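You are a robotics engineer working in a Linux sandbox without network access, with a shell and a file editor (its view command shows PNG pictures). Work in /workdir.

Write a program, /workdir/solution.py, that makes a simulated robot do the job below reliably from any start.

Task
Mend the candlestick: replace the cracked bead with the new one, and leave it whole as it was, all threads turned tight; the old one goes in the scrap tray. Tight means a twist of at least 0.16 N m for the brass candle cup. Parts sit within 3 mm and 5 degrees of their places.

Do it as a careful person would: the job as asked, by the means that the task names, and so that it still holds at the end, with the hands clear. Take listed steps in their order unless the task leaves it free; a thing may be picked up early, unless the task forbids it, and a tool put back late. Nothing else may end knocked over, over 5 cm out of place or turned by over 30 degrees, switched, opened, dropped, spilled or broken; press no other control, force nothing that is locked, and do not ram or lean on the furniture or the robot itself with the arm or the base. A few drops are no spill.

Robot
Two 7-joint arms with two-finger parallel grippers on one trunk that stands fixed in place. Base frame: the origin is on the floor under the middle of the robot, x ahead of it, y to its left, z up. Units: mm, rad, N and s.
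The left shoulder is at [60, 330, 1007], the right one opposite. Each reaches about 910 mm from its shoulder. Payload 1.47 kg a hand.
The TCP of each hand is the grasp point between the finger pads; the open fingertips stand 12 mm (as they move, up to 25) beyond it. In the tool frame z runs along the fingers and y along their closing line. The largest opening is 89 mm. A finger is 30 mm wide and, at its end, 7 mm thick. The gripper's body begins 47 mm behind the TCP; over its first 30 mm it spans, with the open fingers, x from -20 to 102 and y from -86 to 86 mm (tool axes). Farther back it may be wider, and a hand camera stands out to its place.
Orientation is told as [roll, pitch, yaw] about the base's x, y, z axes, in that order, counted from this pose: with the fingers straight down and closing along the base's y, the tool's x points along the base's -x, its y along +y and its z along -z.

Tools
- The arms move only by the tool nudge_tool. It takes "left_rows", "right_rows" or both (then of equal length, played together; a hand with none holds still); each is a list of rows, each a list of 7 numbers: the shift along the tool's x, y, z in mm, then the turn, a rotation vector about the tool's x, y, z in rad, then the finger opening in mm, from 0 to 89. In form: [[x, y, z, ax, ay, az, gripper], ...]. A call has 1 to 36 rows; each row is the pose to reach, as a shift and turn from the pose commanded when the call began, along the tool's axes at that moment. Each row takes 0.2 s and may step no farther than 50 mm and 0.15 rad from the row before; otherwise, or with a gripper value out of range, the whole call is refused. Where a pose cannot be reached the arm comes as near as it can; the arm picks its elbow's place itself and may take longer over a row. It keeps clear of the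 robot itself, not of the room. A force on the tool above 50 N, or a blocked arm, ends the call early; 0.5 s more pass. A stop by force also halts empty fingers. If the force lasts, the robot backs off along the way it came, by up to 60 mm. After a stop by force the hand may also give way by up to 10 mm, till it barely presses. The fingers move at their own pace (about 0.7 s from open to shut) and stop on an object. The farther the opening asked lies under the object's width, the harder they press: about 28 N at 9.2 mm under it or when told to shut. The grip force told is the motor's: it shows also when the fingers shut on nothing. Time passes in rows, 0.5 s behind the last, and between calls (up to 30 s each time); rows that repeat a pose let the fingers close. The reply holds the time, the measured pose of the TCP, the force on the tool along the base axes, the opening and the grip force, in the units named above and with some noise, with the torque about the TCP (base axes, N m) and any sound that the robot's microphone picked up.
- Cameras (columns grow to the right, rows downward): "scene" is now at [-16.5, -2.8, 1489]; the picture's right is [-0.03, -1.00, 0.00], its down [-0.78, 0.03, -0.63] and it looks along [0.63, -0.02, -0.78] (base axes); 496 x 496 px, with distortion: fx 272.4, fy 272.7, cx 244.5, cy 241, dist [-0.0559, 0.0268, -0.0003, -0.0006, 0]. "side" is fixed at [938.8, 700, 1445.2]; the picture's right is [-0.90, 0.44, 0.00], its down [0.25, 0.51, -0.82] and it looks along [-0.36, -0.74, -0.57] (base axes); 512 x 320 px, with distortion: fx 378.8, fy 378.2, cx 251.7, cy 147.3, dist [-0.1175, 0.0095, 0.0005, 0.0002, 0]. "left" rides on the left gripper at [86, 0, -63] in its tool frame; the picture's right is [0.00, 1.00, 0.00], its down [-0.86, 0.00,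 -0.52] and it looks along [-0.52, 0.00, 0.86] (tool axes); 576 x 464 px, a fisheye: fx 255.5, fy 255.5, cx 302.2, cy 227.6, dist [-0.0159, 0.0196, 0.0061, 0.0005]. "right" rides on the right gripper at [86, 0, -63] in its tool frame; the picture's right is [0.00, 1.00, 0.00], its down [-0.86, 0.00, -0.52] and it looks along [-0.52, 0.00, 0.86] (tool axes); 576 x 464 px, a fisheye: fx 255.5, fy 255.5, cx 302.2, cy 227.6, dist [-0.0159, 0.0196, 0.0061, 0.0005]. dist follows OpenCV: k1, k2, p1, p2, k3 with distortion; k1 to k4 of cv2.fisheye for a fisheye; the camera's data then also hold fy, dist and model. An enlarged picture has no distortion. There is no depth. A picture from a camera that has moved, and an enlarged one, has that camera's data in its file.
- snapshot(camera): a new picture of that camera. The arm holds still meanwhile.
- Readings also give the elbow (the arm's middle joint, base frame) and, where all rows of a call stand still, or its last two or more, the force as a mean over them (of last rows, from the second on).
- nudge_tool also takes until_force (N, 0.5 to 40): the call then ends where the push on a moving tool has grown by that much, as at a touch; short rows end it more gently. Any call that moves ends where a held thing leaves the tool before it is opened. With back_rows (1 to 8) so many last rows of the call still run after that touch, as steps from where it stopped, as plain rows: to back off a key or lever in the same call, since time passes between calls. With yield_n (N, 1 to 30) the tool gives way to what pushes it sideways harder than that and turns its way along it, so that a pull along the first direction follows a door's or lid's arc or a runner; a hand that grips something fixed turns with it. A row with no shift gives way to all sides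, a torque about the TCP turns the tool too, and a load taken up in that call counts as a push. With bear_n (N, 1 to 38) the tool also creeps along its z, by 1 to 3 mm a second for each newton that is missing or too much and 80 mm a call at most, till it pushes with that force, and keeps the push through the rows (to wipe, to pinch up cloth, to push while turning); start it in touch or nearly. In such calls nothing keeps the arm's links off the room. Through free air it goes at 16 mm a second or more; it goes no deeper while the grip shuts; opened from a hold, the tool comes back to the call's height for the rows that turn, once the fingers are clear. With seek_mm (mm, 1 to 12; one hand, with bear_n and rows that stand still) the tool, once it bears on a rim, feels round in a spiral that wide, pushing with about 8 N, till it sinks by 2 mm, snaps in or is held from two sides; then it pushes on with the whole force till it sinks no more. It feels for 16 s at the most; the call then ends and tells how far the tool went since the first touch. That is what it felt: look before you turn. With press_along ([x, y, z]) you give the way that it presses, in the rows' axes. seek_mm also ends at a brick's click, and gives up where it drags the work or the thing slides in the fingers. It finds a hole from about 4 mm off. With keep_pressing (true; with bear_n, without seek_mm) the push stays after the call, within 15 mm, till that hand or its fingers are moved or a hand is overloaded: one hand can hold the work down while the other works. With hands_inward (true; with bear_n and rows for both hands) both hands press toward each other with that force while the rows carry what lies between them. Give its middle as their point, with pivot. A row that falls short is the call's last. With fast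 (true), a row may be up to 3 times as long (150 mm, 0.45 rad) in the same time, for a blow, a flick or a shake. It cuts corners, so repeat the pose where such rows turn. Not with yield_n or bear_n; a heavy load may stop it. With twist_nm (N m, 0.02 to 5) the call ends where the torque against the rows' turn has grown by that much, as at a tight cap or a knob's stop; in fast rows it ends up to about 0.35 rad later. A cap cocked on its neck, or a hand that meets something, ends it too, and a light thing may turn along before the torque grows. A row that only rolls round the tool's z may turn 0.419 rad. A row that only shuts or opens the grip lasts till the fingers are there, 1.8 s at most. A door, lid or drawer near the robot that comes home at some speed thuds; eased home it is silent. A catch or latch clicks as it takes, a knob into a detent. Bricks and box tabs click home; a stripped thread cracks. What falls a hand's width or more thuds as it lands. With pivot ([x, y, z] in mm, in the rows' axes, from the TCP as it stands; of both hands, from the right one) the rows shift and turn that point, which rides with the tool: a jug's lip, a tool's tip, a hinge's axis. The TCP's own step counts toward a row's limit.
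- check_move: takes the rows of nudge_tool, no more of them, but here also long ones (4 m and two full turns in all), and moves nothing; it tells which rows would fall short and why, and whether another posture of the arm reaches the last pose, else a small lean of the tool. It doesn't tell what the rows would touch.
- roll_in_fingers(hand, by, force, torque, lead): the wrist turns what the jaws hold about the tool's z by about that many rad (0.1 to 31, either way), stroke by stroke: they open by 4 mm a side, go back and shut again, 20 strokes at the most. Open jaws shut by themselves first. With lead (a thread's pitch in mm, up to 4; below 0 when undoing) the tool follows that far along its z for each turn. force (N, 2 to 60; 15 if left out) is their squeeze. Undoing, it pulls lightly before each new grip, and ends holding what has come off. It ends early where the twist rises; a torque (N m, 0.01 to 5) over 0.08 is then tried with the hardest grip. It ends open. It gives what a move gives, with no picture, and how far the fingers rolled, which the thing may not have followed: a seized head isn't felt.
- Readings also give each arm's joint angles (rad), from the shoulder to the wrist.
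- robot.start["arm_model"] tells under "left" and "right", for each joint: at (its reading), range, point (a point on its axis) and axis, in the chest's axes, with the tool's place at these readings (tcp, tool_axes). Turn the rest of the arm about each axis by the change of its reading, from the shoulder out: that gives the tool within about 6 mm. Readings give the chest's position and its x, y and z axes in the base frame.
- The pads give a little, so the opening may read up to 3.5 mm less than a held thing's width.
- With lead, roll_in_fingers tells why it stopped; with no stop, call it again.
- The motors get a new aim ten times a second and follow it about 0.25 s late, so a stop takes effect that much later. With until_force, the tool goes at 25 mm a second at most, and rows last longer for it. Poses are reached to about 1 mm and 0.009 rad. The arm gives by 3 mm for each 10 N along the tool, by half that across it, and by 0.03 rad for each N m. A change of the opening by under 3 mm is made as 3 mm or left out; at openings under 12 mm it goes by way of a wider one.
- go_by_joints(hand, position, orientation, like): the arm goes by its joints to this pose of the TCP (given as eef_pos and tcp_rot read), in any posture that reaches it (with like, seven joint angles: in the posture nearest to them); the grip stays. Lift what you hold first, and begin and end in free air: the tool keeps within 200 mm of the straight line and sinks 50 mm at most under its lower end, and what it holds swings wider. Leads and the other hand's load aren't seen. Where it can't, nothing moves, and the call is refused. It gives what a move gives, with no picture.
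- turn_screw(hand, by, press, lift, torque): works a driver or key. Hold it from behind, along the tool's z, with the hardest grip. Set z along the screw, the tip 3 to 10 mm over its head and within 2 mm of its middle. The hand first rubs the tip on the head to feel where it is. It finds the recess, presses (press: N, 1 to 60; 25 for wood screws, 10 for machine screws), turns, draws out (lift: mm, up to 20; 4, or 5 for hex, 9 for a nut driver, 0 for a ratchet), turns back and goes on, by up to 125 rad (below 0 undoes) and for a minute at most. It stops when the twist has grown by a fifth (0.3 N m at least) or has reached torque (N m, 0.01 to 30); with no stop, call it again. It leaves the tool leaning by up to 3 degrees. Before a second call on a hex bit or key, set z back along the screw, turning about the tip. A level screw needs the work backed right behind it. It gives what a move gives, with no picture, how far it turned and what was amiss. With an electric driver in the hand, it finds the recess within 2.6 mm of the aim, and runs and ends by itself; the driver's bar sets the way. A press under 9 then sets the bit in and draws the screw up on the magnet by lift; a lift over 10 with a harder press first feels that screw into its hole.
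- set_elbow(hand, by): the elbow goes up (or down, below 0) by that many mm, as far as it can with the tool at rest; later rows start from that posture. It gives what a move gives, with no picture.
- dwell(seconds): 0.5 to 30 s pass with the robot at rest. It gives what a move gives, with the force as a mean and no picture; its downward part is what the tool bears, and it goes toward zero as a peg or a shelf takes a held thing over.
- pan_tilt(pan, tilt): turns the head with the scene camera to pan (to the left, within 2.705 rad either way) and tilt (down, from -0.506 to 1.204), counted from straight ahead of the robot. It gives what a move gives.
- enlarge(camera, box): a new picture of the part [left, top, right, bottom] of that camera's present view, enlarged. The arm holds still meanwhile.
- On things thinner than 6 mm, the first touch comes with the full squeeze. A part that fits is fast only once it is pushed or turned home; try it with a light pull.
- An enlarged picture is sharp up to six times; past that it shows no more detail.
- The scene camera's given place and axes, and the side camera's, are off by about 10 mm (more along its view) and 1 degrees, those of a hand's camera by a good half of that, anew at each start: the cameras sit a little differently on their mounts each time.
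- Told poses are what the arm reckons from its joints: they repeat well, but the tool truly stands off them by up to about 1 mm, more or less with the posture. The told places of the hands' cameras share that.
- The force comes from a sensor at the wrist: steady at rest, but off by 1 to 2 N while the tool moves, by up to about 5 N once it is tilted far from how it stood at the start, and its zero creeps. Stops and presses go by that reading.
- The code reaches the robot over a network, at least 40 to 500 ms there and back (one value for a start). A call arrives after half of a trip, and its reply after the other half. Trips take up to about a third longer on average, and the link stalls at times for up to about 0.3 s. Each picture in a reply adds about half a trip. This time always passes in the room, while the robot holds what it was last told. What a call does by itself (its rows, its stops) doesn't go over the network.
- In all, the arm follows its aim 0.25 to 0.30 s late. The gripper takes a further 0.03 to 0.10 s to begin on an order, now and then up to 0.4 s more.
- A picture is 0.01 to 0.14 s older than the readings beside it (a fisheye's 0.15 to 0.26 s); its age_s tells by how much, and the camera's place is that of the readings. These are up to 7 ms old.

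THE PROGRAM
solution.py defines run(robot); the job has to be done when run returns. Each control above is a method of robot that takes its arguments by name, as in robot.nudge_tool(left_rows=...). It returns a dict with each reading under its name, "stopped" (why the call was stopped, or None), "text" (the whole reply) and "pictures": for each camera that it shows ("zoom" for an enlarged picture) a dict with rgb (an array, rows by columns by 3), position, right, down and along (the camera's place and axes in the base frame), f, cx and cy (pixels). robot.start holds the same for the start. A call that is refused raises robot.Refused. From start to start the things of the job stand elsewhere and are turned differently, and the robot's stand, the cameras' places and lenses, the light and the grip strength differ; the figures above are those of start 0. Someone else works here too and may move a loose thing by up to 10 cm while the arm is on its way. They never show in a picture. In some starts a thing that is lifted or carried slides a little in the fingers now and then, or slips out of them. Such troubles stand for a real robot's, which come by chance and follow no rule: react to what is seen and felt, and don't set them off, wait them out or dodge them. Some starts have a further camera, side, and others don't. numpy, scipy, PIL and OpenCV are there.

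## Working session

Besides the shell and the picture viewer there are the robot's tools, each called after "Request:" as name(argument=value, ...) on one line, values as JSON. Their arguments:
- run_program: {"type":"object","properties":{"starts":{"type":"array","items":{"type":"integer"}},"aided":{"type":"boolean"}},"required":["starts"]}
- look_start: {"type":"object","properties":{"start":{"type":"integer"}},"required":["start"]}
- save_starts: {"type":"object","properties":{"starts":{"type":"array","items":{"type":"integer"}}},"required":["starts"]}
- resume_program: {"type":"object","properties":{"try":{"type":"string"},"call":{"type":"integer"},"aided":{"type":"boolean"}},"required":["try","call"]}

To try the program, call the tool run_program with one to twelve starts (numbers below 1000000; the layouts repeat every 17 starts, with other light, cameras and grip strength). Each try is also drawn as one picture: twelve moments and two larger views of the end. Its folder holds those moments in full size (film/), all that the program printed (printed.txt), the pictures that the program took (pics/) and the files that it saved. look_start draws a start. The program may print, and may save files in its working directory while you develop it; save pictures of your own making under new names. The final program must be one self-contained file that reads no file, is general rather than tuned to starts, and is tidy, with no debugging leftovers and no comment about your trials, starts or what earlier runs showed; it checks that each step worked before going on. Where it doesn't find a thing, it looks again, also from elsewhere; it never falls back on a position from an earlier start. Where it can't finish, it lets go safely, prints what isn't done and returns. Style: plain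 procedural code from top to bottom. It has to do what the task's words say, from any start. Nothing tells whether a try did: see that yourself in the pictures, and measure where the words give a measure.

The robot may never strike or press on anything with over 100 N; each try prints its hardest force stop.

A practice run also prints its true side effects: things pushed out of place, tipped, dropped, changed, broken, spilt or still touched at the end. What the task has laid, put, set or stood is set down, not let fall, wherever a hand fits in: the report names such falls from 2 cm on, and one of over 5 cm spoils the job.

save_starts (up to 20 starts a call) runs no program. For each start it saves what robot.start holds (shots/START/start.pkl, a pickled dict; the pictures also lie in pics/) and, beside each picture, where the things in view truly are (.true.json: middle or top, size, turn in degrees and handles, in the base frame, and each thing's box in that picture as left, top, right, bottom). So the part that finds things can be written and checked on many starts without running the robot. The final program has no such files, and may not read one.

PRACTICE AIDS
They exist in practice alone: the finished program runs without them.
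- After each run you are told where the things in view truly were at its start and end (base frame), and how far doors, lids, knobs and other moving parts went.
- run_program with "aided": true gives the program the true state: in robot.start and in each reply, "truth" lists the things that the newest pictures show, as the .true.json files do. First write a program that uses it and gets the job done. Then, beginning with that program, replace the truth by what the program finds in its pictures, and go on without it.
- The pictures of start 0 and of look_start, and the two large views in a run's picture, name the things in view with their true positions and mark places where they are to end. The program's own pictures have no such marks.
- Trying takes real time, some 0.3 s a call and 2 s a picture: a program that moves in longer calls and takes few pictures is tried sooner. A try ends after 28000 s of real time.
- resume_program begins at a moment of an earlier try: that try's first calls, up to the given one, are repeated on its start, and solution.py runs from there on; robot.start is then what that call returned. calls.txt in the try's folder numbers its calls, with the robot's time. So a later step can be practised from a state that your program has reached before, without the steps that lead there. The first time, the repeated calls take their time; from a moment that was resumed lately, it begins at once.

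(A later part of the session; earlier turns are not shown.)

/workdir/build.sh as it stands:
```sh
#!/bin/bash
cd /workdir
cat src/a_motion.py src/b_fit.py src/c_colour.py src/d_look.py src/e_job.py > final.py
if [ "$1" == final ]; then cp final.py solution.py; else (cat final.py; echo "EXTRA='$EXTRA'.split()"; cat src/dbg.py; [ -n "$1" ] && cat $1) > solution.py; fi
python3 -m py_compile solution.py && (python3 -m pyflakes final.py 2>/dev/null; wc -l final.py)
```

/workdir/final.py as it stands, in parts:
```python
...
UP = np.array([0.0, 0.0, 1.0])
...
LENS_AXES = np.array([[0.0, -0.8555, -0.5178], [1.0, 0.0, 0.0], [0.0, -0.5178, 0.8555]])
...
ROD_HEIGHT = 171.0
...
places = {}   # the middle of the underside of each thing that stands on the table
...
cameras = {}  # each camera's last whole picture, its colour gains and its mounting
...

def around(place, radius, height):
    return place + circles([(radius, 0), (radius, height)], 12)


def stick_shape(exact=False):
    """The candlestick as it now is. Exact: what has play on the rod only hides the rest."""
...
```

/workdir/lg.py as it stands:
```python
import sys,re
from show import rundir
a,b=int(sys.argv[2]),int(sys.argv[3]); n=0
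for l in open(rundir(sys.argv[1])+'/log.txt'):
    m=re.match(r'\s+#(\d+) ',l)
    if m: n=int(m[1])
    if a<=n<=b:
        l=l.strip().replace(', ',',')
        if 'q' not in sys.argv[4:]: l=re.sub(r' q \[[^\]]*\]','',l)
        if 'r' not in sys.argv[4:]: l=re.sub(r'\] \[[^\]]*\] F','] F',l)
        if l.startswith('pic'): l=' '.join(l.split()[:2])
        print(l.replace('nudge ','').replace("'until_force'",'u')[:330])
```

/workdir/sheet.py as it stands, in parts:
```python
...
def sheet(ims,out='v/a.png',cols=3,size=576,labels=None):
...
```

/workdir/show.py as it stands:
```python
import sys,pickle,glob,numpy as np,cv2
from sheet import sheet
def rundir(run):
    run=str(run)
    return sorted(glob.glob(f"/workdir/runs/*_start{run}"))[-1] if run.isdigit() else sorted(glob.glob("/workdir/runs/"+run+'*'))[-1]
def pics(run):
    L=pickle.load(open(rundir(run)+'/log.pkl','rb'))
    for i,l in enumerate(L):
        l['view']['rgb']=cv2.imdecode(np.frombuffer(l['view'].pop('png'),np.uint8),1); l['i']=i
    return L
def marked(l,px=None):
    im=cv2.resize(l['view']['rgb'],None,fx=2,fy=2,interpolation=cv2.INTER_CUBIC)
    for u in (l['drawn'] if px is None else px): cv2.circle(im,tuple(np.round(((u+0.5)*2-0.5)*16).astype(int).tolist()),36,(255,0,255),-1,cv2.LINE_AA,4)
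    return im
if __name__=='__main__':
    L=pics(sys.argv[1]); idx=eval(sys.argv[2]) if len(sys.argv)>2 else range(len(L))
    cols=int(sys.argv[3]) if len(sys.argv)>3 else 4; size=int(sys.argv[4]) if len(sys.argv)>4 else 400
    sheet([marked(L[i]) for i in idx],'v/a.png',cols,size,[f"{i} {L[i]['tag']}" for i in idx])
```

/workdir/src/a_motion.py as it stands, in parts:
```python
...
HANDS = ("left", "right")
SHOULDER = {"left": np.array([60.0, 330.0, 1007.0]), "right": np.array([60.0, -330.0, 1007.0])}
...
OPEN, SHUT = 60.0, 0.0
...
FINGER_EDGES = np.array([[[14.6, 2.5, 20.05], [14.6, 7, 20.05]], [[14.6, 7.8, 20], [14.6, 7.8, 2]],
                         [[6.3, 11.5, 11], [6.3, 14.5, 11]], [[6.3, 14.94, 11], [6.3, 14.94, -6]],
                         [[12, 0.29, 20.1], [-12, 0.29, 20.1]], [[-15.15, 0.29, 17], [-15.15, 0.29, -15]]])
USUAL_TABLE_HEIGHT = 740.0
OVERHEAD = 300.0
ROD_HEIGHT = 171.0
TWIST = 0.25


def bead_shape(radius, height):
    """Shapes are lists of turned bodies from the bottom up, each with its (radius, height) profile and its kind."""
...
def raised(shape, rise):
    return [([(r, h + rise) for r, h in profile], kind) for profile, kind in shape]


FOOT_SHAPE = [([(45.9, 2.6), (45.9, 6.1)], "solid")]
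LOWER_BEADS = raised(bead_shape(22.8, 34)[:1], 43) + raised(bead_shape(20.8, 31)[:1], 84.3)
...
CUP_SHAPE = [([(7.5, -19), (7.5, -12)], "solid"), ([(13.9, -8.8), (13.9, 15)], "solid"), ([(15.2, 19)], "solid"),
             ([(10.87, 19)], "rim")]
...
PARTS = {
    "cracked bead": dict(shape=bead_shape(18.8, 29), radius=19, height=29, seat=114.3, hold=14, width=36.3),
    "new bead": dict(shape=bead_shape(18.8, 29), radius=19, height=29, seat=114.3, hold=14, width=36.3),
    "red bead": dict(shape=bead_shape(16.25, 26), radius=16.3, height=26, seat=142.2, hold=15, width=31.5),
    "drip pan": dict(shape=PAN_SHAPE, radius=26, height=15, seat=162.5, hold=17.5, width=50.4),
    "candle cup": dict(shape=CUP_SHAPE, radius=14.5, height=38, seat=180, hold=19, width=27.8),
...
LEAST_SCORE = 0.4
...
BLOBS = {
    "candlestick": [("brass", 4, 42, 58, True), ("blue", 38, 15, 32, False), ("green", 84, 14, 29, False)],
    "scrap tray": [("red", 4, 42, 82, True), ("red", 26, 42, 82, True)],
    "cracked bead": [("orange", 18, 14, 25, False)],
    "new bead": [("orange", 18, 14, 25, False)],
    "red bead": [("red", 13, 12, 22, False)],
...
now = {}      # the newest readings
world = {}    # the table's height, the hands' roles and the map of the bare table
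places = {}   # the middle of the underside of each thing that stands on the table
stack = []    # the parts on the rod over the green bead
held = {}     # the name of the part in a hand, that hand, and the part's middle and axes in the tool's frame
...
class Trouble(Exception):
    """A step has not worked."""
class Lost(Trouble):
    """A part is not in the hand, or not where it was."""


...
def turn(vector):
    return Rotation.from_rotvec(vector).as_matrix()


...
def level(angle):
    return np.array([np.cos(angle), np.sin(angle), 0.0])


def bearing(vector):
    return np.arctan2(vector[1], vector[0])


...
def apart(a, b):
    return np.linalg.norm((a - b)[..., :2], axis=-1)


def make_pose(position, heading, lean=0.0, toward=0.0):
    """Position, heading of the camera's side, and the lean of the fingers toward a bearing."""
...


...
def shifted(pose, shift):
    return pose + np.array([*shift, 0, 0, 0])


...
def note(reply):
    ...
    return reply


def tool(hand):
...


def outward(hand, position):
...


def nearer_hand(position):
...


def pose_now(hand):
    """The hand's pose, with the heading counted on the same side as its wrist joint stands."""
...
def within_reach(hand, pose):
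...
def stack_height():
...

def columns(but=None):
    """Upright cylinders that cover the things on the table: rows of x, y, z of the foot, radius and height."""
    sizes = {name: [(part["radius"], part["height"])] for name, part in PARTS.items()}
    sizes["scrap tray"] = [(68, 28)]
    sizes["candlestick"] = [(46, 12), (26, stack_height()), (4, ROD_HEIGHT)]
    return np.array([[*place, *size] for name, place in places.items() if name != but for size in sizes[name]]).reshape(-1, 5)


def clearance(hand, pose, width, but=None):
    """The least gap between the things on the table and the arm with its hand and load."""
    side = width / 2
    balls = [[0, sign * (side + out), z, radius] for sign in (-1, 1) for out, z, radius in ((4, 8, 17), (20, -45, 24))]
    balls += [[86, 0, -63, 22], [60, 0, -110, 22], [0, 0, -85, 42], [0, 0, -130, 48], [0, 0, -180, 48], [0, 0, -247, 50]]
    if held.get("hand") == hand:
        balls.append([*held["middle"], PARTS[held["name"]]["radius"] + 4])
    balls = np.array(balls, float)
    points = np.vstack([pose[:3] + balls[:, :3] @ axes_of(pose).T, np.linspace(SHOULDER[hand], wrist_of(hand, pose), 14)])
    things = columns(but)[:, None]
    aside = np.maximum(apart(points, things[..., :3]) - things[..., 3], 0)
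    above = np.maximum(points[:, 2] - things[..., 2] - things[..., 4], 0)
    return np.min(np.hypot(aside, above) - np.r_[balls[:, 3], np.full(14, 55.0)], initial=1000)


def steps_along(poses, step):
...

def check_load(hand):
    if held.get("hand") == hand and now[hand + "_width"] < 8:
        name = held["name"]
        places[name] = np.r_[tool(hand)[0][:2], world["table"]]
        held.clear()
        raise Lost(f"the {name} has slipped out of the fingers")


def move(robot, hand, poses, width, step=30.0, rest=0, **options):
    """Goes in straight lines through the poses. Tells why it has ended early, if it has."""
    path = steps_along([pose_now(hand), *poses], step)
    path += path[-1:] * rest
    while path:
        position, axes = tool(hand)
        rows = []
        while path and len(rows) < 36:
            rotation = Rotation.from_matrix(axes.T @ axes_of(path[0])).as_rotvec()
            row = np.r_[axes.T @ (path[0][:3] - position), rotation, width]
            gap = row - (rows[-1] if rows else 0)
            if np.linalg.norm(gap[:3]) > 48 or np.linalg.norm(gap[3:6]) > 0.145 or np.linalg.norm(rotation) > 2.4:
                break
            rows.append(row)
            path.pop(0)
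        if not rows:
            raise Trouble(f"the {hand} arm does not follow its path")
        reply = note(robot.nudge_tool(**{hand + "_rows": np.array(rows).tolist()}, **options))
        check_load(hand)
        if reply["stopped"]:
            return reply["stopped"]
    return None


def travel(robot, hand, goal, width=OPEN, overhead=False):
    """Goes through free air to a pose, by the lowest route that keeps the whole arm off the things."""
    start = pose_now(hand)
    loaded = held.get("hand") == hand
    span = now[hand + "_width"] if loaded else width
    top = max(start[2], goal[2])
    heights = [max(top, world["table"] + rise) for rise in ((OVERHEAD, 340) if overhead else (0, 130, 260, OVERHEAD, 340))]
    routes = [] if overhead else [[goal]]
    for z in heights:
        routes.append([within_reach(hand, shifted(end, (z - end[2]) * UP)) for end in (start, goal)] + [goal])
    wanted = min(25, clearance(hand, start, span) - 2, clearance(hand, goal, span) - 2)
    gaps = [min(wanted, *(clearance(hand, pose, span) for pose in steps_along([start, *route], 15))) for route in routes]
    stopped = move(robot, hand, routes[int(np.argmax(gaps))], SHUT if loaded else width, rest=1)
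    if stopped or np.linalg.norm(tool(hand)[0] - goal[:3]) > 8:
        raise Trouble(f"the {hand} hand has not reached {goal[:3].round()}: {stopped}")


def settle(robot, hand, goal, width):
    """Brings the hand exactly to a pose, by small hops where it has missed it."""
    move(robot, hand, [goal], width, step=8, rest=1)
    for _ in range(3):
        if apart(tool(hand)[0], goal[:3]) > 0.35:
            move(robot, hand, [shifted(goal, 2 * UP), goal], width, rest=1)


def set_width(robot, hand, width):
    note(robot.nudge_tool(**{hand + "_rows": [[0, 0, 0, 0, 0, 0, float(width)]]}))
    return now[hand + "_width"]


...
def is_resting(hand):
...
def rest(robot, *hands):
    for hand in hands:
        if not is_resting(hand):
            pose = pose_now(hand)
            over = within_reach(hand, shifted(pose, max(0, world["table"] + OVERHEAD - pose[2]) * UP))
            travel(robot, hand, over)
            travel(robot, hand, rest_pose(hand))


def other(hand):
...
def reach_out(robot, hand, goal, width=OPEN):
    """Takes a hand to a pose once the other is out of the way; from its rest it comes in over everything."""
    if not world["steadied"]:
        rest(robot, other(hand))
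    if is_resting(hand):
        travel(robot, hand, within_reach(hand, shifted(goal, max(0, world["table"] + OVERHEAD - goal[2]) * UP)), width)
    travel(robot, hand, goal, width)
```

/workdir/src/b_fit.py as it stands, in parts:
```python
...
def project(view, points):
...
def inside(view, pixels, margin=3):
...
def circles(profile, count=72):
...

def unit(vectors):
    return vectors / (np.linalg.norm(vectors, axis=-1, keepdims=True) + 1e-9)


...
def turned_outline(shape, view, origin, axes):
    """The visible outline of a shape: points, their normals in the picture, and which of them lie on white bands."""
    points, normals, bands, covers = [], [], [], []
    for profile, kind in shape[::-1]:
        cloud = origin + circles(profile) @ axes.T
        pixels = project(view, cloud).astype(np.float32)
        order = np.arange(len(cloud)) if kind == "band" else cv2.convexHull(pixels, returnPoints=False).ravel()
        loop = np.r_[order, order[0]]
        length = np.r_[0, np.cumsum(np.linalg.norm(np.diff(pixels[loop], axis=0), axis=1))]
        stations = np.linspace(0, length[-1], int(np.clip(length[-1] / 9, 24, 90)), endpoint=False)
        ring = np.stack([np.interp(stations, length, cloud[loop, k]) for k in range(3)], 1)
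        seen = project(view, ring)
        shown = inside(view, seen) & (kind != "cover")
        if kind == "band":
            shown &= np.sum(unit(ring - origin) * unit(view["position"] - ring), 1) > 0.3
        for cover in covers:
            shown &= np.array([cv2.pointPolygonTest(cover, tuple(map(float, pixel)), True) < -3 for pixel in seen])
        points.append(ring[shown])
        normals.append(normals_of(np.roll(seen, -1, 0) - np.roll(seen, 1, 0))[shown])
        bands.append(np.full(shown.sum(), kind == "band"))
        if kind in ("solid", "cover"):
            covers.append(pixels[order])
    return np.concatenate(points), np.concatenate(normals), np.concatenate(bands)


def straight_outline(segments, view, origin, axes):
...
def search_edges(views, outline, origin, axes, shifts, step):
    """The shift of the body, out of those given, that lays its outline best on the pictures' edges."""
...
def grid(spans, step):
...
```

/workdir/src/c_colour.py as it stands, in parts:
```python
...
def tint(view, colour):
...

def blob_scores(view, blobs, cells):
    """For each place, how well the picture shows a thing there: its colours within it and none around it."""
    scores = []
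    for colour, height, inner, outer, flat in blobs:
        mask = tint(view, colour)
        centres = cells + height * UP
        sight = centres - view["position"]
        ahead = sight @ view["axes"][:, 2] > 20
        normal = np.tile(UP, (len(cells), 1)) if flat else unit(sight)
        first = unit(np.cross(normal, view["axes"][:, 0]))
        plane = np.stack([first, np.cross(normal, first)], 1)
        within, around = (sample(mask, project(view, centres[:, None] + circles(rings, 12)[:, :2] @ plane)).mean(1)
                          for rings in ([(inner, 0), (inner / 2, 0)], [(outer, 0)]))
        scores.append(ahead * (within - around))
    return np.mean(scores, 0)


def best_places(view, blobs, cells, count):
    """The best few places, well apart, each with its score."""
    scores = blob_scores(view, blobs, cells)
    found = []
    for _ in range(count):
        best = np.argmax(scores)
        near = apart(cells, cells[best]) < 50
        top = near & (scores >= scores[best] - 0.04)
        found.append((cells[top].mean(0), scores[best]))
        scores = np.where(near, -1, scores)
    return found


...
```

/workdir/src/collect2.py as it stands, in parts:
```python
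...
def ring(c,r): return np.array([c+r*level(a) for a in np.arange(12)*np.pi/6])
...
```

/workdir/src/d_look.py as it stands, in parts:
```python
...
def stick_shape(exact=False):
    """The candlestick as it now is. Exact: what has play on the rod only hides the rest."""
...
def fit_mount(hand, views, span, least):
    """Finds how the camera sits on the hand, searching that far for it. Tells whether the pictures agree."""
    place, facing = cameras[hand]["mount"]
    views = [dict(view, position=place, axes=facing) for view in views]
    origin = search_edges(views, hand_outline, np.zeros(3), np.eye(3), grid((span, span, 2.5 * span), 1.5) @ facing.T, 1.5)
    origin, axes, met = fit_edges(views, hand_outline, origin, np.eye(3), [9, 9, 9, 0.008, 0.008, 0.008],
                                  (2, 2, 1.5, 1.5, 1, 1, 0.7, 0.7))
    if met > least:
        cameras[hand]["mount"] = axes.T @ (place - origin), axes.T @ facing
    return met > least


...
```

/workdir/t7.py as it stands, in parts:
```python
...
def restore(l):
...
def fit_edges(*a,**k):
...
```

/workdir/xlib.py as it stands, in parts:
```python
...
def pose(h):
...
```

```bash
cd /workdir; cat > t8.py <<'E'
exec(open('t7.py').read().split("mode=sys")[0])
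def fs(views, span, rise):
    outline = partial(turned_outline, stick_shape())
    origin = search_edges(views, outline, places["candlestick"], np.eye(3), grid((span, span, rise), 1.5), 1.5)
    origin, axes, met = fit_edges(views, outline, origin, np.eye(3), [5, 5, rise, 0.003, 0.003, 0], (3, 2, 1.5, 1))
    outline = partial(turned_outline, stick_shape(True))
    origin, axes, met2 = fit_edges(views, outline, origin, axes, [2, 2, rise, 0.003, 0.003, 0], (1.5, 1, 1, 0.8))
    places["candlestick"] = origin + ROD_HEIGHT * (axes[:, 2] - UP)
    return met,met2
for run in sys.argv[1:]:
    L=pics(run); S=[l for l in L if l['tag'].endswith(' survey') and l['view']['camera']!='scene']; restore(S[0]); hand=S[0]['view']['camera']
    F=[l for l in L if 'calibrate' in l['tag'] and l['view']['camera']==hand and l['i']<S[0]['i']][-1]
    fingers=dict(F['view'],opening=cameras[hand]['fingers']['opening']); views=[l['view'] for l in S]
    T=[t for l in S for t in l['truth'] if t['name']=='candlestick foot'][0]['centre']
    print(run,T)
    for span,rise in((12,6),(0,2),(0,2),(0,2),(0,2)):
        m=fs(views,span,rise); fit_mount(hand,[fingers,*views],0,0.0); place,facing=cameras[hand]['mount']
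        views = [dict(v, position=v["tool"][0] + v["tool"][1] @ place, axes=v["tool"][1] @ facing) for v in views]
        print('  ',places['candlestick'],np.round(m,2),round(METS[-1],2),place,np.degrees(Rotation.from_matrix(facing@LENS_AXES.T).as_rotvec()))
E
export OMP_NUM_THREADS=1; python3 t8.py 022_start2 022_start3 022_start5 > o1.txt & python3 t8.py 022_start1 022_start8 022_start9 >o2.txt; wait; cat o1.txt o2.txt
```

```text
022_start2 [467.0, -28.0, 825.0]
   [467.72 -28.44 740.46] [0.42 0.31] 0.72 [ 92.5    5.85 -72.21] [-0.4   0.03 -0.04]
   [467.74 -28.37 740.41] [0.44 0.34] 0.77 [ 92.46   5.59 -72.2 ] [-0.47  0.05 -0.12]
   [467.76 -28.37 740.35] [0.46 0.36] 0.78 [ 92.41   5.58 -72.16] [-0.48  0.06 -0.13]
   [467.77 -28.37 740.32] [0.46 0.37] 0.78 [ 92.38   5.59 -72.13] [-0.48  0.06 -0.13]
   [467.79 -28.36 740.32] [0.46 0.36] 0.78 [ 92.38   5.62 -72.12] [-0.48  0.06 -0.12]
022_start3 [376.0, -156.0, 825.0]
   [ 376.01 -156.17  740.54] [0.58 0.65] 0.94 [ 89.47   2.6  -65.59] [-0.34  0.28 -0.24]
   [ 375.98 -156.07  740.49] [0.89 0.87] 0.94 [ 89.41   2.48 -65.59] [-0.34  0.31 -0.31]
   [ 375.99 -156.05  740.45] [0.88 0.86] 0.95 [ 89.41   2.4  -65.57] [-0.34  0.31 -0.35]
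   [ 376.   -156.05  740.42] [0.88 0.87] 0.95 [ 89.42   2.37 -65.56] [-0.34  0.31 -0.36]
   [ 376.   -156.05  740.4 ] [0.88 0.87] 0.95 [ 89.43   2.36 -65.55] [-0.34  0.31 -0.37]
022_start5 [572.0, 146.0, 825.0]
   [571.65 146.01 739.79] [0.56 0.55] 0.95 [ 83.83   3.74 -67.  ] [ 0.62 -0.02 -0.1 ]
   [571.69 146.19 739.82] [0.78 0.73] 0.95 [ 83.89   3.73 -66.94] [ 0.64 -0.05 -0.12]
   [571.69 146.24 739.81] [0.74 0.69] 0.95 [ 83.94   3.72 -66.93] [ 0.64 -0.06 -0.12]
   [571.69 146.26 739.81] [0.73 0.68] 0.95 [ 83.96   3.7  -66.92] [ 0.64 -0.06 -0.13]
   [571.69 146.27 739.8 ] [0.71 0.69] 0.94 [ 83.94   3.65 -66.9 ] [ 0.63 -0.06 -0.16]
022_start1 [562.0, 90.0, 825.0]
   [560.96  90.06 738.84] [0.48 0.41] 0.93 [ 88.4   -4.73 -54.2 ] [ 0.39  0.25 -0.26]
   [561.05  90.22 738.83] [0.7  0.65] 0.93 [ 88.4   -4.67 -54.23] [ 0.43  0.28 -0.24]
   [561.11  90.26 738.85] [0.78 0.76] 0.93 [ 88.41  -4.61 -54.23] [ 0.44  0.29 -0.22]
   [561.15  90.29 738.89] [0.82 0.81] 0.93 [ 88.42  -4.54 -54.23] [ 0.46  0.29 -0.19]
   [561.18  90.31 738.93] [0.85 0.84] 0.93 [ 88.43  -4.49 -54.24] [ 0.47  0.28 -0.17]
022_start8 [472.0, -220.0, 825.0]
   [ 472.18 -219.19  738.83] [0.62 0.64] 0.94 [ 90.88  -0.06 -72.26] [-0.22 -0.22 -0.23]
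   [ 472.18 -219.35  738.8 ] [0.82 0.87] 0.94 [ 90.98  -0.08 -72.24] [-0.23 -0.27 -0.25]
   [ 472.19 -219.38  738.83] [0.87 0.91] 0.94 [ 90.98  -0.08 -72.26] [-0.23 -0.27 -0.25]
   [ 472.2  -219.38  738.87] [0.87 0.91] 0.94 [ 90.98  -0.08 -72.29] [-0.23 -0.27 -0.25]
   [ 472.2  -219.39  738.9 ] [0.87 0.91] 0.94 [ 90.96  -0.08 -72.31] [-0.23 -0.27 -0.25]
022_start9 [678.0, -79.0, 825.0]
   [678.09 -79.   737.98] [0.37 0.33] 0.84 [ 86.94  -3.13 -64.21] [0.42 0.29 0.  ]
   [678.05 -79.   737.82] [0.45 0.4 ] 0.82 [ 86.91  -3.1  -64.15] [0.43 0.31 0.02]
   [678.04 -78.99 737.74] [0.48 0.44] 0.8 [ 86.9   -3.07 -64.14] [0.44 0.32 0.03]
   [678.04 -78.99 737.69] [0.51 0.45] 0.81 [ 86.9   -3.1  -64.12] [0.44 0.33 0.01]
   [678.05 -78.98 737.65] [0.52 0.46] 0.82 [ 86.9   -3.11 -64.11] [0.44 0.34 0.  ]
```

```bash
cd /workdir; sed -i 's/(2, 2, 1.5, 1.5, 1, 1, 0.7, 0.7))/(5, 5, 4, 4, 3, 3, 2, 2, 1.5, 1.5, 1, 1, 0.7, 0.7))/' src/d_look.py; ./build.sh; sed -i 's/((12,6),(0,2),(0,2),(0,2),(0,2))/((12,6),(0,2),(0,2))/' t8.py
export OMP_NUM_THREADS=1; python3 t8.py 022_start2 022_start3 022_start5 > o1.txt & python3 t8.py 022_start1 022_start8 022_start9 >o2.txt; wait; cat o1.txt o2.txt
```

```text
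1142 final.py
022_start2 [467.0, -28.0, 825.0]
   [467.72 -28.44 740.46] [0.42 0.31] 0.73 [ 92.5    5.75 -72.23] [-0.43  0.03 -0.06]
   [467.74 -28.37 740.41] [0.43 0.35] 0.77 [ 92.43   5.55 -72.18] [-0.48  0.05 -0.14]
   [467.77 -28.37 740.35] [0.46 0.37] 0.77 [ 92.47   5.53 -72.19] [-0.49  0.05 -0.15]
022_start3 [376.0, -156.0, 825.0]
   [ 376.01 -156.17  740.54] [0.58 0.65] 0.94 [ 89.47   2.61 -65.59] [-0.33  0.28 -0.24]
   [ 375.98 -156.07  740.49] [0.89 0.87] 0.94 [ 89.41   2.48 -65.59] [-0.34  0.31 -0.31]
   [ 375.99 -156.05  740.45] [0.88 0.86] 0.95 [ 89.42   2.4  -65.57] [-0.34  0.31 -0.35]
022_start5 [572.0, 146.0, 825.0]
   [571.65 146.01 739.79] [0.56 0.55] 0.95 [ 83.82   3.71 -66.99] [ 0.62 -0.02 -0.11]
   [571.69 146.19 739.82] [0.78 0.73] 0.95 [ 83.9    3.71 -66.94] [ 0.64 -0.05 -0.13]
   [571.69 146.24 739.82] [0.74 0.69] 0.94 [ 83.92   3.68 -66.91] [ 0.63 -0.06 -0.14]
022_start1 [562.0, 90.0, 825.0]
   [560.96  90.06 738.84] [0.48 0.41] 0.93 [ 88.41  -4.73 -54.2 ] [ 0.39  0.25 -0.26]
   [561.05  90.23 738.83] [0.7  0.65] 0.93 [ 88.4   -4.66 -54.22] [ 0.43  0.28 -0.23]
   [561.11  90.26 738.85] [0.78 0.75] 0.93 [ 88.41  -4.6  -54.22] [ 0.45  0.29 -0.21]
022_start8 [472.0, -220.0, 825.0]
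   [ 472.18 -219.19  738.83] [0.62 0.64] 0.94 [ 90.9   -0.06 -72.27] [-0.22 -0.23 -0.23]
   [ 472.18 -219.35  738.8 ] [0.81 0.87] 0.94 [ 90.97  -0.09 -72.23] [-0.23 -0.27 -0.25]
   [ 472.19 -219.38  738.83] [0.87 0.91] 0.94 [ 90.99  -0.12 -72.26] [-0.23 -0.27 -0.27]
022_start9 [678.0, -79.0, 825.0]
   [678.09 -79.   737.98] [0.37 0.33] 0.84 [ 86.94  -3.13 -64.21] [0.42 0.29 0.  ]
   [678.05 -79.   737.82] [0.46 0.41] 0.82 [ 86.91  -3.09 -64.17] [0.43 0.31 0.02]
   [678.04 -78.99 737.74] [0.49 0.43] 0.8 [ 86.9   -3.08 -64.15] [0.43 0.32 0.02]
```

```bash
cd /workdir; cat >> t8.py <<'E'
    ims=globals().get('ims',[])
    for v in views:
        o=partial(turned_outline,stick_shape(True)); ims.append(marked(dict(view=v),project(v,o(v,places['candlestick'],np.eye(3))[0])))
        a,b,m=fit_edges([v],o,places['candlestick'],np.eye(3),[2,2,2,.01,.01,0],(2,1.5,1,1,.8)); print('     single',v['tool'][1].T@(a-places['candlestick']),v['tool'][1].T@(a+180*(b[:,2]-UP)-places['candlestick']),round(m,2),v['tool'][0])
sheet(ims,'v/a.png',3,500)
E
export OMP_NUM_THREADS=1; python3 t8.py 022_start2 022_start9 | grep single
```

```text
     single [ 0.69 -1.13 -0.29] [ 0.29 -0.29 -0.29] 0.64 [464.7 -19.9 972.5]
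     single [ 0.34  0.77 -0.69] [ 0.51  0.26 -0.69] 0.97 [464.9 -19.3 972.3]
     single [-0.   -0.23  0.12] [-0.09  0.3   0.12] 0.97 [464.3 -19.3 972. ]
     single [ 0.18 -0.02 -0.44] [ 0.29  0.06 -0.44] 0.94 [673.9 -74.5 971. ]
     single [ 1.36 -0.14 -0.54] [ 0.62 -0.05 -0.54] 0.87 [673.6 -73.6 972.1]
     single [-1.1   0.11 -0.62] [ 0.28 -0.14 -0.62] 0.55 [673.2 -74.4 971.6]
```

View /workdir/v/a.png

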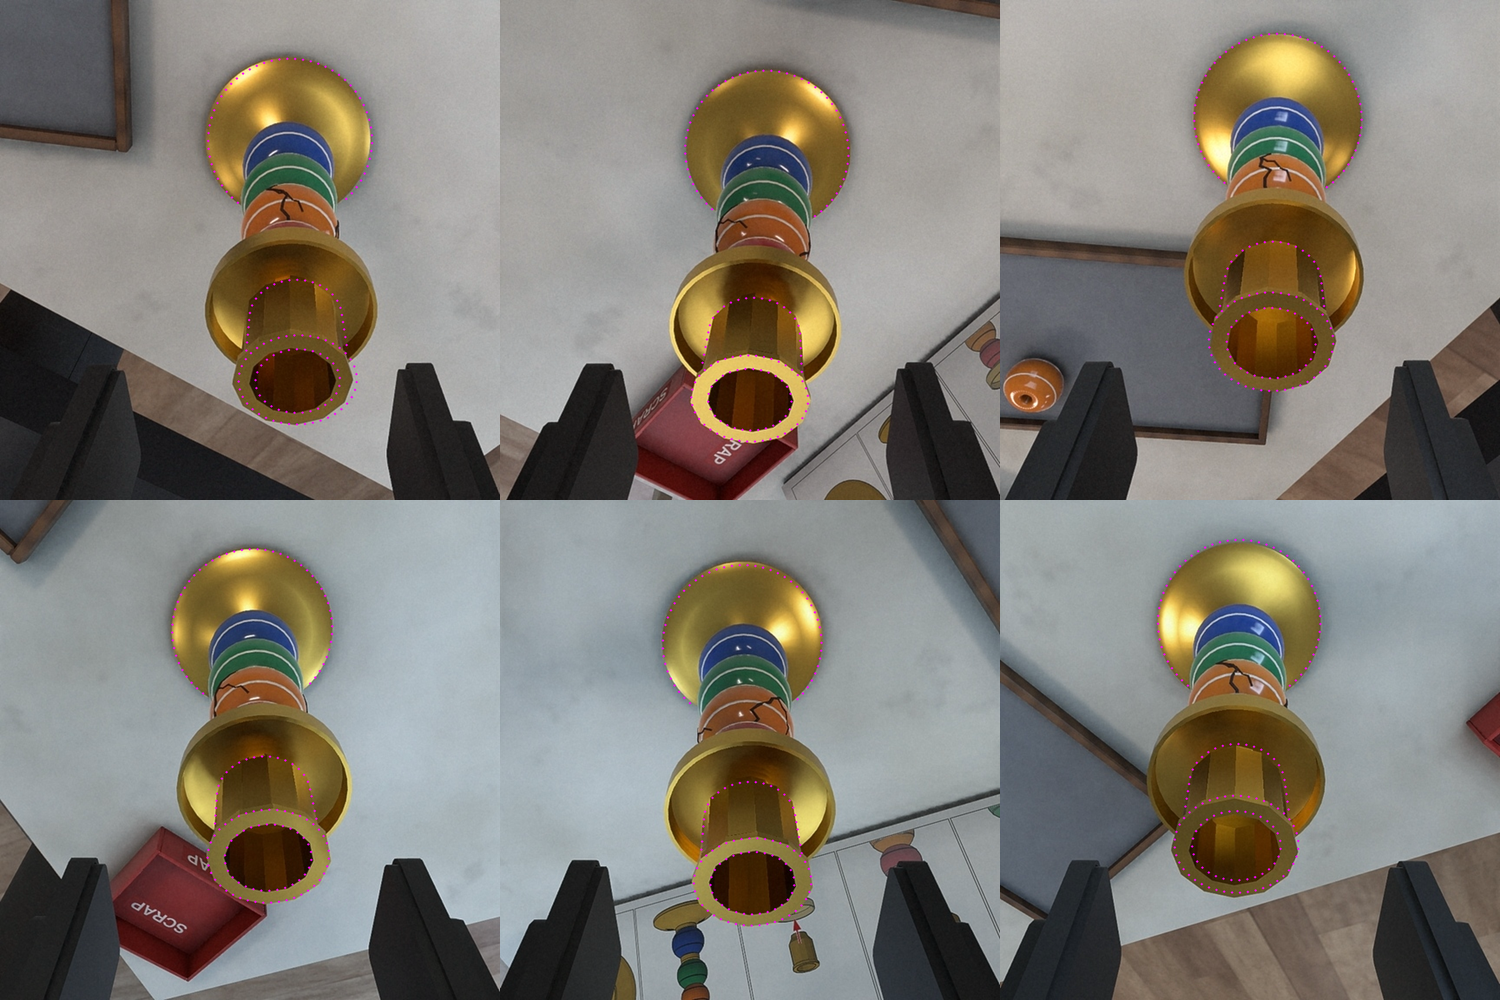

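```bash
cd /workdir; python3 - <<'E'
exec(open('t7.py').read().split("mode=sys")[0])
for run,idx in (('022_start2',[3,4,5,6]),('022_start9',[4,5,6,7,8])):
    L=pics(run)
    for i in idx:
        v=L[i]['view']; A=np.c_[v['right'],v['down'],v['along']]
        print(run,i,L[i]['tag'],v.keys() if i==3 else '',np.degrees(Rotation.from_matrix(v['tool'][1].T@A@LENS_AXES.T).as_rotvec()),v.get('age_s'))
E
python3 lg.py 2 8 20 r q | cut -c1-220; ls runs/022_start2/pics; cat runs/022_start2/pics/013*.json
```

```text
022_start2 3 10 survey>locate dict_keys(['position', 'right', 'down', 'along', 'f', 'cx', 'cy', 'age_s', 'camera', 'tool', 'axes', 'rgb']) [-0.05 -0.04 -0.09] 0.254
022_start2 4 12 survey  [-0.05 -0.03 -0.05] 0.231
022_start2 5 14 survey  [-0.02 -0.11 -0.1 ] 0.253
022_start2 6 17 survey  [-0.09  0.17 -0.03] 0.256
022_start9 4 12 survey  [-0.07  0.02 -0.01] 0.245
022_start9 5 14 survey  [-0.03  0.05 -0.01] 0.245
022_start9 6 17 survey  [-0.07  0.16 -0.03] 0.25
022_start9 7 19 unscrew_cup>see_stick  [-0.    0.12 -0.04] 0.252
022_start9 8 26 grip_on_rod>see_stick  [-0.01  0.03 -0.04] 0.244
#8 r t15.7 [351.9,76.0,1039.9] [-0.002,0.557,-2.496] F [0.1,-0.1,0.1] T [0.01,0.03,0.02] w 60.1 g 0.1 q [-0.0,-0.5,1.0,2.3,0.4,0.6,0.0]
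pic 2
fit fit_mount [2] [-6.38 -6.57  8.99] [-0.   -0.15] 0.87
pic 3
blob 3 green [([465.0,-19.0,740.0],0.47)]
#11 r t18.4 [464.7,-19.9,972.5] [0.002,-0.005,-2.489] F [0.0,0.0,0.0] T [0.01,0.01,-0.01] w 60.1 g 0.0 q [-0.3,0.3,1.1,1.9,-0.2,1.2,0.2]
pic 4
#13 r t22.0 [464.9,-19.3,972.3] [0.003,0.0,-0.89] F [0.1,-0.5,0.1] T [0.07,0.0,0.0] w 60.1 g 0.1 q [-0.5,0.4,1.4,1.8,-0.4,1.2,-1.3]
pic 5
#15 r t26.3 [464.8,-19.4,971.5] [0.0,-0.003,3.087] F [0.0,-0.2,-0.2] T [0.03,-0.01,-0.01] w 60.1 g 0.1 q [-0.2,0.2,0.9,1.9,-0.2,1.2,0.8]
#16 r t28.5 [464.3,-19.3,972.0] [-0.002,0.002,2.201] F [0.0,-0.1,0.1] T [0.01,-0.01,-0.01] w 60.1 g 0.0 q [-0.1,0.2,0.8,1.9,-0.2,1.2,1.7]
pic 6
fit fit_stick [4,5,6] [467.67 -28.34 740.22] [-0.02  0.01] 0.38
fit fit_stick [4,5,6] [467.52 -28.67 740.37] [0.02 0.07] 0.29
! survey Trouble('the candlestick could not be measured')
000_left.json
000_left.png
000_right.json
000_right.png
000_scene.json
000_scene.png
000_side.json
000_side.png
005_scene.json
005_scene.png
006_zoom.json
006_zoom.png
011_zoom.json
011_zoom.png
012_zoom.json
012_zoom.png
014_zoom.json
014_zoom.png
017_zoom.json
017_zoom.png
021_zoom.json
021_zoom.pngcat: 'runs/022_start2/pics/013*.json': No such file or directory
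```

```bash
cd /workdir; python3 - <<'E'
p='src/a_motion.py'; s=open(p).read()
def rep(a,b,n=1):
    global s
    assert s.count(a)>=1,a
    s=s.replace(a,b)
rep('''OVERHEAD = 300.0
ROD_HEIGHT = 171.0
TWIST = 0.25
''','''OVERHEAD = 300.0
LEANS = (-0.5, 1.1)  # how far the hand can lean at the table, with its camera under it and over it
ROD_HEIGHT = 171.0
PITCH = 1.0
TWIST = 0.25
''')
rep('''places = {}   # the middle of the underside of each thing that stands on the table
''','''places = {}   # for each thing on the table, the point under its middle on which it rests
lies = {}     # for each part on the table, its axes
''')
rep('''    """A part is not in the hand, or not where it was."""''','''    """A part has left the fingers, or is not where it was put."""''')
rep('''    balls = np.array(balls, float)
''','''    balls = np.array(balls, float)
''')
a=s.index('def check_load'); b=s.index('def move(')
s=s[:a]+'''def check_load(hand):
    if held.get("hand") == hand and now[hand + "_width"] < PARTS[held["name"]]["width"] - 8:
        name = held["name"]
        held.clear()
        places[name] = np.r_[tool(hand)[0][:2], world["table"]]
        raise Lost(f"the {name} has slipped out of the fingers")


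def nudge(robot, hand, rows, **options):
    reply = note(robot.nudge_tool(**{hand + "_rows": np.array(rows, float).tolist()}, **options))
    check_load(hand)
    return reply["stopped"]


'''+s[b:]
rep('''        reply = note(robot.nudge_tool(**{hand + "_rows": np.array(rows).tolist()}, **options))
        check_load(hand)
        if reply["stopped"]:
            return reply["stopped"]
    return None
''','''        stopped = nudge(robot, hand, rows, **options)
        if stopped:
            return stopped
    return None
''')
a=s.index('def travel('); b=s.index('def settle(')
s=s[:a]+'''def at_height(hand, pose, z):
    return within_reach(hand, shifted(pose, (z - pose[2]) * UP))


def overhead(hand, pose):
    return at_height(hand, pose, max(pose[2], world["table"] + OVERHEAD))


def routes(hand, start, goal):
    """Ways to a pose, from the lowest up; a part is carried low for as much of the way as can be."""
    low, high = sorted((start, goal), key=lambda pose: pose[2])
    for distance in (90, 130):
        if held.get("hand") == hand and apart(low, high) > distance:
            way = high + (low - high) * distance / apart(low, high)
            yield [at_height(hand, way, start[2]), at_height(hand, way, goal[2]), goal]
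    yield [goal]
    for rise in (0, 130, 260, OVERHEAD, 340):
        z = max(high[2], world["table"] + rise)
        yield [at_height(hand, start, z), at_height(hand, goal, z), goal]


def travel(robot, hand, goal, width=OPEN):
    """Goes through free air to a pose, by the lowest route that keeps the whole arm off the things."""
    start = pose_now(hand)
    loaded = held.get("hand") == hand
    span = now[hand + "_width"] if loaded else width
    wanted = min(25, clearance(hand, start, span) - 2, clearance(hand, goal, span) - 2)
    route = max(routes(hand, start, goal),
                key=lambda route: min(wanted, *(clearance(hand, pose, span) for pose in steps_along([start, *route], 15))))
    stopped = move(robot, hand, route, SHUT if loaded else width, step=20 if loaded else 30, rest=3)
    if stopped or np.linalg.norm(tool(hand)[0] - goal[:3]) > 8:
        raise Trouble(f"the {hand} hand has not reached {goal[:3].round()}")


'''+s[b:]
rep('''    note(robot.nudge_tool(**{hand + "_rows": [[0, 0, 0, 0, 0, 0, float(width)]]}))
''','''    nudge(robot, hand, [[0, 0, 0, 0, 0, 0, width]])
''')
rep('''            pose = pose_now(hand)
            over = within_reach(hand, shifted(pose, max(0, world["table"] + OVERHEAD - pose[2]) * UP))
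            travel(robot, hand, over)
''','''            travel(robot, hand, overhead(hand, pose_now(hand)))
''')
rep('''    if not world["steadied"]:
        rest(robot, other(hand))
    if is_resting(hand):
        travel(robot, hand, within_reach(hand, shifted(goal, max(0, world["table"] + OVERHEAD - goal[2]) * UP)), width)
''','''    rest(robot, other(hand))
    if is_resting(hand):
        travel(robot, hand, overhead(hand, goal), width)
''')
rep('''def columns(but=None):
    """Upright cylinders that cover the things on the table: rows of x, y, z of the foot, radius and height."""
    sizes = {name: [(part["radius"], part["height"])] for name, part in PARTS.items()}
    sizes["scrap tray"] = [(68, 28)]
    sizes["candlestick"] = [(46, 12), (26, stack_height()), (4, ROD_HEIGHT)]
    return np.array([[*place, *size] for name, place in places.items() if name != but for size in sizes[name]]).reshape(-1, 5)
''','''def sizes_of(name):
    """The radii and heights of upright cylinders that cover a thing."""
    if name == "candlestick":
        return [(46, 12), (26, stack_height()), (4, ROD_HEIGHT)]
    return [(68, 28)] if name == "scrap tray" else [(PARTS[name]["radius"], PARTS[name]["height"])]


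def columns(but=None):
    """The cylinders of the things on the table: rows of x, y, z of the foot, radius and height."""
    return np.array([[*places[name], *size] for name in places if name != but for size in sizes_of(name)]).reshape(-1, 5)


def half_height(name, up):
    """How high a part's middle is over what it rests on, when its axis points that way."""
    return PARTS[name]["height"] / 2 * abs(up[2]) + (PARTS[name]["radius"] - 0.5) * np.hypot(*up[:2])
''')
open(p,'w').write(s)

p='src/b_fit.py'; s=open(p).read()
rep('''        shown = inside(view, seen) & (kind != "cover")
        if kind == "band":
''','''        shown = inside(view, seen) & (kind != "cover")
        if kind == "rim":
            shown &= unit(view["position"] - ring.mean(0)) @ axes[:, 2] > 0.2
        if kind == "band":
''')
rep('''def unit(vectors):''','''def around(place, radius, height):
    return place + circles([(radius, 0), (radius, height)], 12)


def unit(vectors):''')
open(p,'w').write(s)

p='src/c_colour.py'; s=open(p).read()
rep('''def blob_scores(view, blobs, cells):
    """For each place, how well the picture shows a thing there: its colours within it and none around it."""
    scores = []
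    for colour, height, inner, outer, flat in blobs:
        mask = tint(view, colour)
''','''def tint_of(view, name, colour):
    """Where the picture has that colour, leaving out known things that could be taken for the named part."""
    mask = tint(view, colour)
    for known, place in places.items():
        if name in PARTS and known != name and (known == "candlestick" or BLOBS[known][0][0] == colour):
            for radius, height in sizes_of(known):
                hull = cv2.convexHull(np.clip(project(view, around(place, radius + 3, height)), -9999, 9999).astype(np.int32))
                cv2.fillConvexPoly(mask, hull, 0)
    return mask


def blob_scores(view, name, cells):
    """For each place, how well the picture shows a thing there: its colours within it and none around it."""
    scores = []
    for colour, height, inner, outer, flat in BLOBS[name]:
        mask = tint_of(view, name, colour)
''')
rep('''def best_places(view, blobs, cells, count):
    """The best few places, well apart, each with its score."""
    scores = blob_scores(view, blobs, cells)
    found = []
    for _ in range(count):
        best = np.argmax(scores)
        near = apart(cells, cells[best]) < 50
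        top = near & (scores >= scores[best] - 0.04)
        found.append((cells[top].mean(0), scores[best]))
        scores = np.where(near, -1, scores)
    return found
''','''def best_places(view, name, cells, count):
    """Up to so many likely places of a thing, well apart, the best first."""
    scores = blob_scores(view, name, cells)
    found = []
    while len(found) < count and scores.max() > LEAST_SCORE:
        near = apart(cells, cells[np.argmax(scores)]) < 50
        found.append(cells[near & (scores >= scores.max() - 0.04)].mean(0))
        scores = np.where(near, -1, scores)
    return found
''')
open(p,'w').write(s)
E
cat > src/d_look.py <<'E'


# ---------------------------------------------------------------- looking

def mounted(view):
    """A hand camera's view with the place and axes that its mounting gives."""
    position, axes = view["tool"]
    place, facing = cameras[view["camera"]]["mount"]
    return dict(view, position=position + axes @ place, axes=axes @ facing)


def view_of(camera, picture):
    if camera in HANDS:
        return mounted(dict(picture, camera=camera, tool=tool(camera)))
    return dict(picture, camera=camera, position=picture["position"] + cameras[camera]["shift"],
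                axes=np.c_[picture["right"], picture["down"], picture["along"]])


def shoot(robot, camera, points=None):
    """A new picture: whole, or enlarged round the points."""
    if points is None:
        cameras[camera]["whole"] = note(robot.snapshot(camera=camera))["pictures"][camera]
        return view_of(camera, cameras[camera]["whole"])
    whole = view_of(camera, cameras[camera]["whole"])
    pixels = project(whole, points)
    size = np.array(whole["rgb"].shape[1::-1])
    half = np.clip(np.ptp(pixels, axis=0).max() / 2, 48, 170)
    middle = np.clip((pixels.min(0) + pixels.max(0)) / 2, half, size - half)
    box = np.r_[middle - half, middle + half].astype(int).tolist()
    return view_of(camera, note(robot.enlarge(camera=camera, box=box))["pictures"]["zoom"])


def stick_shape(exact=False):
    """The candlestick as it now is. Exact: what has play on the rod only hides the rest."""
    shape = list(LOWER_BEADS)
    for name in stack:
        shape += raised(PARTS[name]["shape"], PARTS[name]["seat"]) if name != "candle cup" else []
    if exact:
        shape = [(profile, "cover") for profile, kind in shape if kind == "solid"]
    if "candle cup" in stack:
        return FOOT_SHAPE + shape + raised(CUP_SHAPE, PARTS["candle cup"]["seat"])
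    rod = [(3, min(stack_height(), ROD_HEIGHT - 9)), (3, ROD_HEIGHT - 0.7)]
    return FOOT_SHAPE + shape + [(rod, "solid"), ([(2.3, ROD_HEIGHT)], "rim")]


def stick_points():
    return np.vstack([around(places["candlestick"], 58, 0), around(places["candlestick"] + 160 * UP, 34, 45)])


def hand_outline(view, origin, axes):
    """What a hand camera's picture shows, in the tool's frame: the fingers, or else the candlestick."""
    if "opening" in view:
        edges = FINGER_EDGES + [0, view["opening"] / 2, 0]
        return straight_outline(np.concatenate([edges, edges * [1, -1, 1]]), view, origin, axes)
    position, frame = view["tool"]
    return turned_outline(stick_shape(True), view, origin + axes @ frame.T @ (places["candlestick"] - position), axes @ frame.T)


def fit_mount(hand, views, span, least):
    """Finds how the camera sits on the hand, searching that far for it. Tells whether the pictures agree."""
    place, facing = cameras[hand]["mount"]
    views = [dict(view, position=place, axes=facing) for view in views]
    origin = search_edges(views, hand_outline, np.zeros(3), np.eye(3), grid((span, span, 2.5 * span), 1.5) @ facing.T, 1.5)
    origin, axes, met = fit_edges(views, hand_outline, origin, np.eye(3), [9, 9, 9, 0.008, 0.008, 0.008],
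                                  (2, 2, 1.5, 1.5, 1, 1, 0.7, 0.7))
    if met > least:
        cameras[hand]["mount"] = axes.T @ (place - origin), axes.T @ facing
    return met > least


def calibrate(robot, hand):
    """Places an empty hand's camera by the look of its own fingers, unless that has been done."""
    if "fingers" not in cameras[hand]:
        opening = set_width(robot, hand, OPEN)
        position, axes = tool(hand)
        view = dict(shoot(robot, hand, position + grid((1, 1, 0), 1) * [22, 56, 0] @ axes.T), opening=opening)
        if fit_mount(hand, [view], 12, 0.85):
            cameras[hand]["fingers"] = view
    return "fingers" in cameras[hand]


def spot(view, name, near, span):
    """Where near a place the picture shows a thing's colours best; None where it does not show them."""
    cells = np.r_[near[:2], world["table"]] + grid((span, span, 0), max(2, span / 35))
    return next(iter(best_places(view, name, cells, 1)), None)


def overview(robot, pan):
    """The head's enlarged picture of the table at that bearing."""
    robot.pan_tilt(pan=pan, tilt=0.87)
    shoot(robot, "scene")
    return shoot(robot, "scene", around(600 * level(pan) + world["table"] * UP, 360, 0))


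def table_cells():
    cells = grid((450, 700, 0), 6) + [600, 0, world["table"]]
    return cells[np.minimum(*(apart(cells, SHOULDER[hand]) for hand in HANDS)) < 920]


def guesses(robot, name):
    """Places to look for a thing: where it was, then what the head and the side camera suggest."""
    if name in places:
        yield places[name]
    for pan in (0.0, 0.5, -0.5, None):
        if pan is not None or "side" in cameras:
            rest(robot, *HANDS)
            yield from best_places(shoot(robot, "side") if pan is None else overview(robot, pan), name, table_cells(), 2)


def locate(robot, name):
    """Finds a thing from above. A place counts once two looks from different sides agree on it."""
    for guess in guesses(robot, name):
        hand = held.get("hand", nearer_hand(guess))
        for offset in (1.6, -1.6, 0):
            heading = outward(hand, guess) + offset
            ahead = 50 * level(heading) * (name == "candlestick")
            reach_out(robot, hand, at_height(hand, make_pose(guess + ahead, heading), world["table"] + OVERHEAD))
            if not calibrate(robot, hand):
                continue
            place = spot(shoot(robot, hand, around(guess, 190, 60)), name, guess, 140)
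            if place is not None and apart(place, guess) < 20:
                places[name] = place
                return
            guess = guess if place is None else place
    raise Trouble(f"the {name} is not to be found")


def fit_stick(views, span, rise, least):
    """Fits the candlestick near its known place; rise is how free its height is. Tells whether it is there."""
    outline = partial(turned_outline, stick_shape())
    origin = search_edges(views, outline, places["candlestick"], np.eye(3), grid((span, span, rise), 1.5), 1.5)
    origin, axes, whole = fit_edges(views, outline, origin, np.eye(3), [5, 5, rise, 0.003, 0.003, 0], (3, 2, 1.5, 1))
    outline = partial(turned_outline, stick_shape(True))
    origin, axes, exact = fit_edges(views, outline, origin, axes, [2, 2, rise, 0.003, 0.003, 0], (1.5, 1, 1, 0.8))
    if min(whole, exact) > least:
        places["candlestick"] = origin + ROD_HEIGHT * (axes[:, 2] - UP)
    return min(whole, exact) > least


def fit_part(view, name, middle, axes, shifts, spread):
    """Fits a part near a place. Returns its middle, its axes and the share of its outline that has met an edge."""
    outline = partial(turned_outline, PARTS[name]["shape"])
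    middle = search_edges([view], outline, middle, axes, shifts, 1.5)
    middle, axes, _ = fit_edges([view], outline, middle, axes, spread, (3, 3, 2, 2, 1.3, 1.3))
    middle = search_edges([view], outline, middle, axes, grid((12,), 0.5) * unit(middle - view["position"]), 0.4)
    return fit_edges([view], outline, middle, axes, spread, (0.8, 0.7, 0.6, 0.6))


def see_part(robot, hand, name):
    """Measures where and how a part lies on the table below the hand. Tells whether it is there."""
    view = shoot(robot, hand, around(places[name], PARTS[name]["radius"] + 25, PARTS[name]["height"]))
    place = spot(view, name, places[name], 24)
    if place is None:
        return False
    attitudes = [np.eye(3), turn([np.pi, 0, 0])] + [turn(np.pi / 2 * level(k * np.pi / 8)) for k in range(16)]
    fits = []
    for axes in attitudes:
        middle = place + half_height(name, axes[:, 2]) * UP
        fits.append(fit_part(view, name, middle, axes, grid((9, 9, 6), 1.5), [5, 5, 4, 0.05, 0.05, 0.2]))
        if fits[0][2] > 0.9:
            break
    middle, axes, met = max(fits, key=lambda fit: fit[2])
    if met > 0.6:
        places[name], lies[name] = middle - half_height(name, axes[:, 2]) * UP, axes
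    return met > 0.6


def height_on_rod(view, name):
    """How far over its seat the picture shows a part as the topmost on the rod; None where it does not."""
    seat = places["candlestick"] + PARTS[name]["seat"] * UP
    middle, _, met = fit_part(view, name, seat, np.eye(3), grid((1.5, 1.5, 4.5), 1.5), [1, 1, 3, 0.02, 0.02, 0])
    return middle[2] - seat[2] if met > 0.6 and apart(middle, seat) < 4 and -5 < middle[2] - seat[2] < 8 else None


def hold_in_view(hand):
    position, axes = tool(hand)
    return position + axes @ held["middle"], axes @ held["axes"]


def load_points(hand):
    part = PARTS[held["name"]]
    return around(hold_in_view(hand)[0] - (part["height"] / 2 + 4) * UP, part["radius"] + 8, part["height"] + 8)


def examine_load(view):
    """Measures how the part sits in the fingers."""
    position, frame = view["tool"]
    middle, axes = hold_in_view(held["hand"])
    middle, axes, met = fit_part(view, held["name"], middle, axes, grid((6, 0, 6), 1.5) @ frame.T, [3, 3, 3, 0.05, 0.05, 0])
    if met > 0.6:
        held.update(middle=frame.T @ (middle - position), axes=frame.T @ axes)
E
```

```text
(no output)
```

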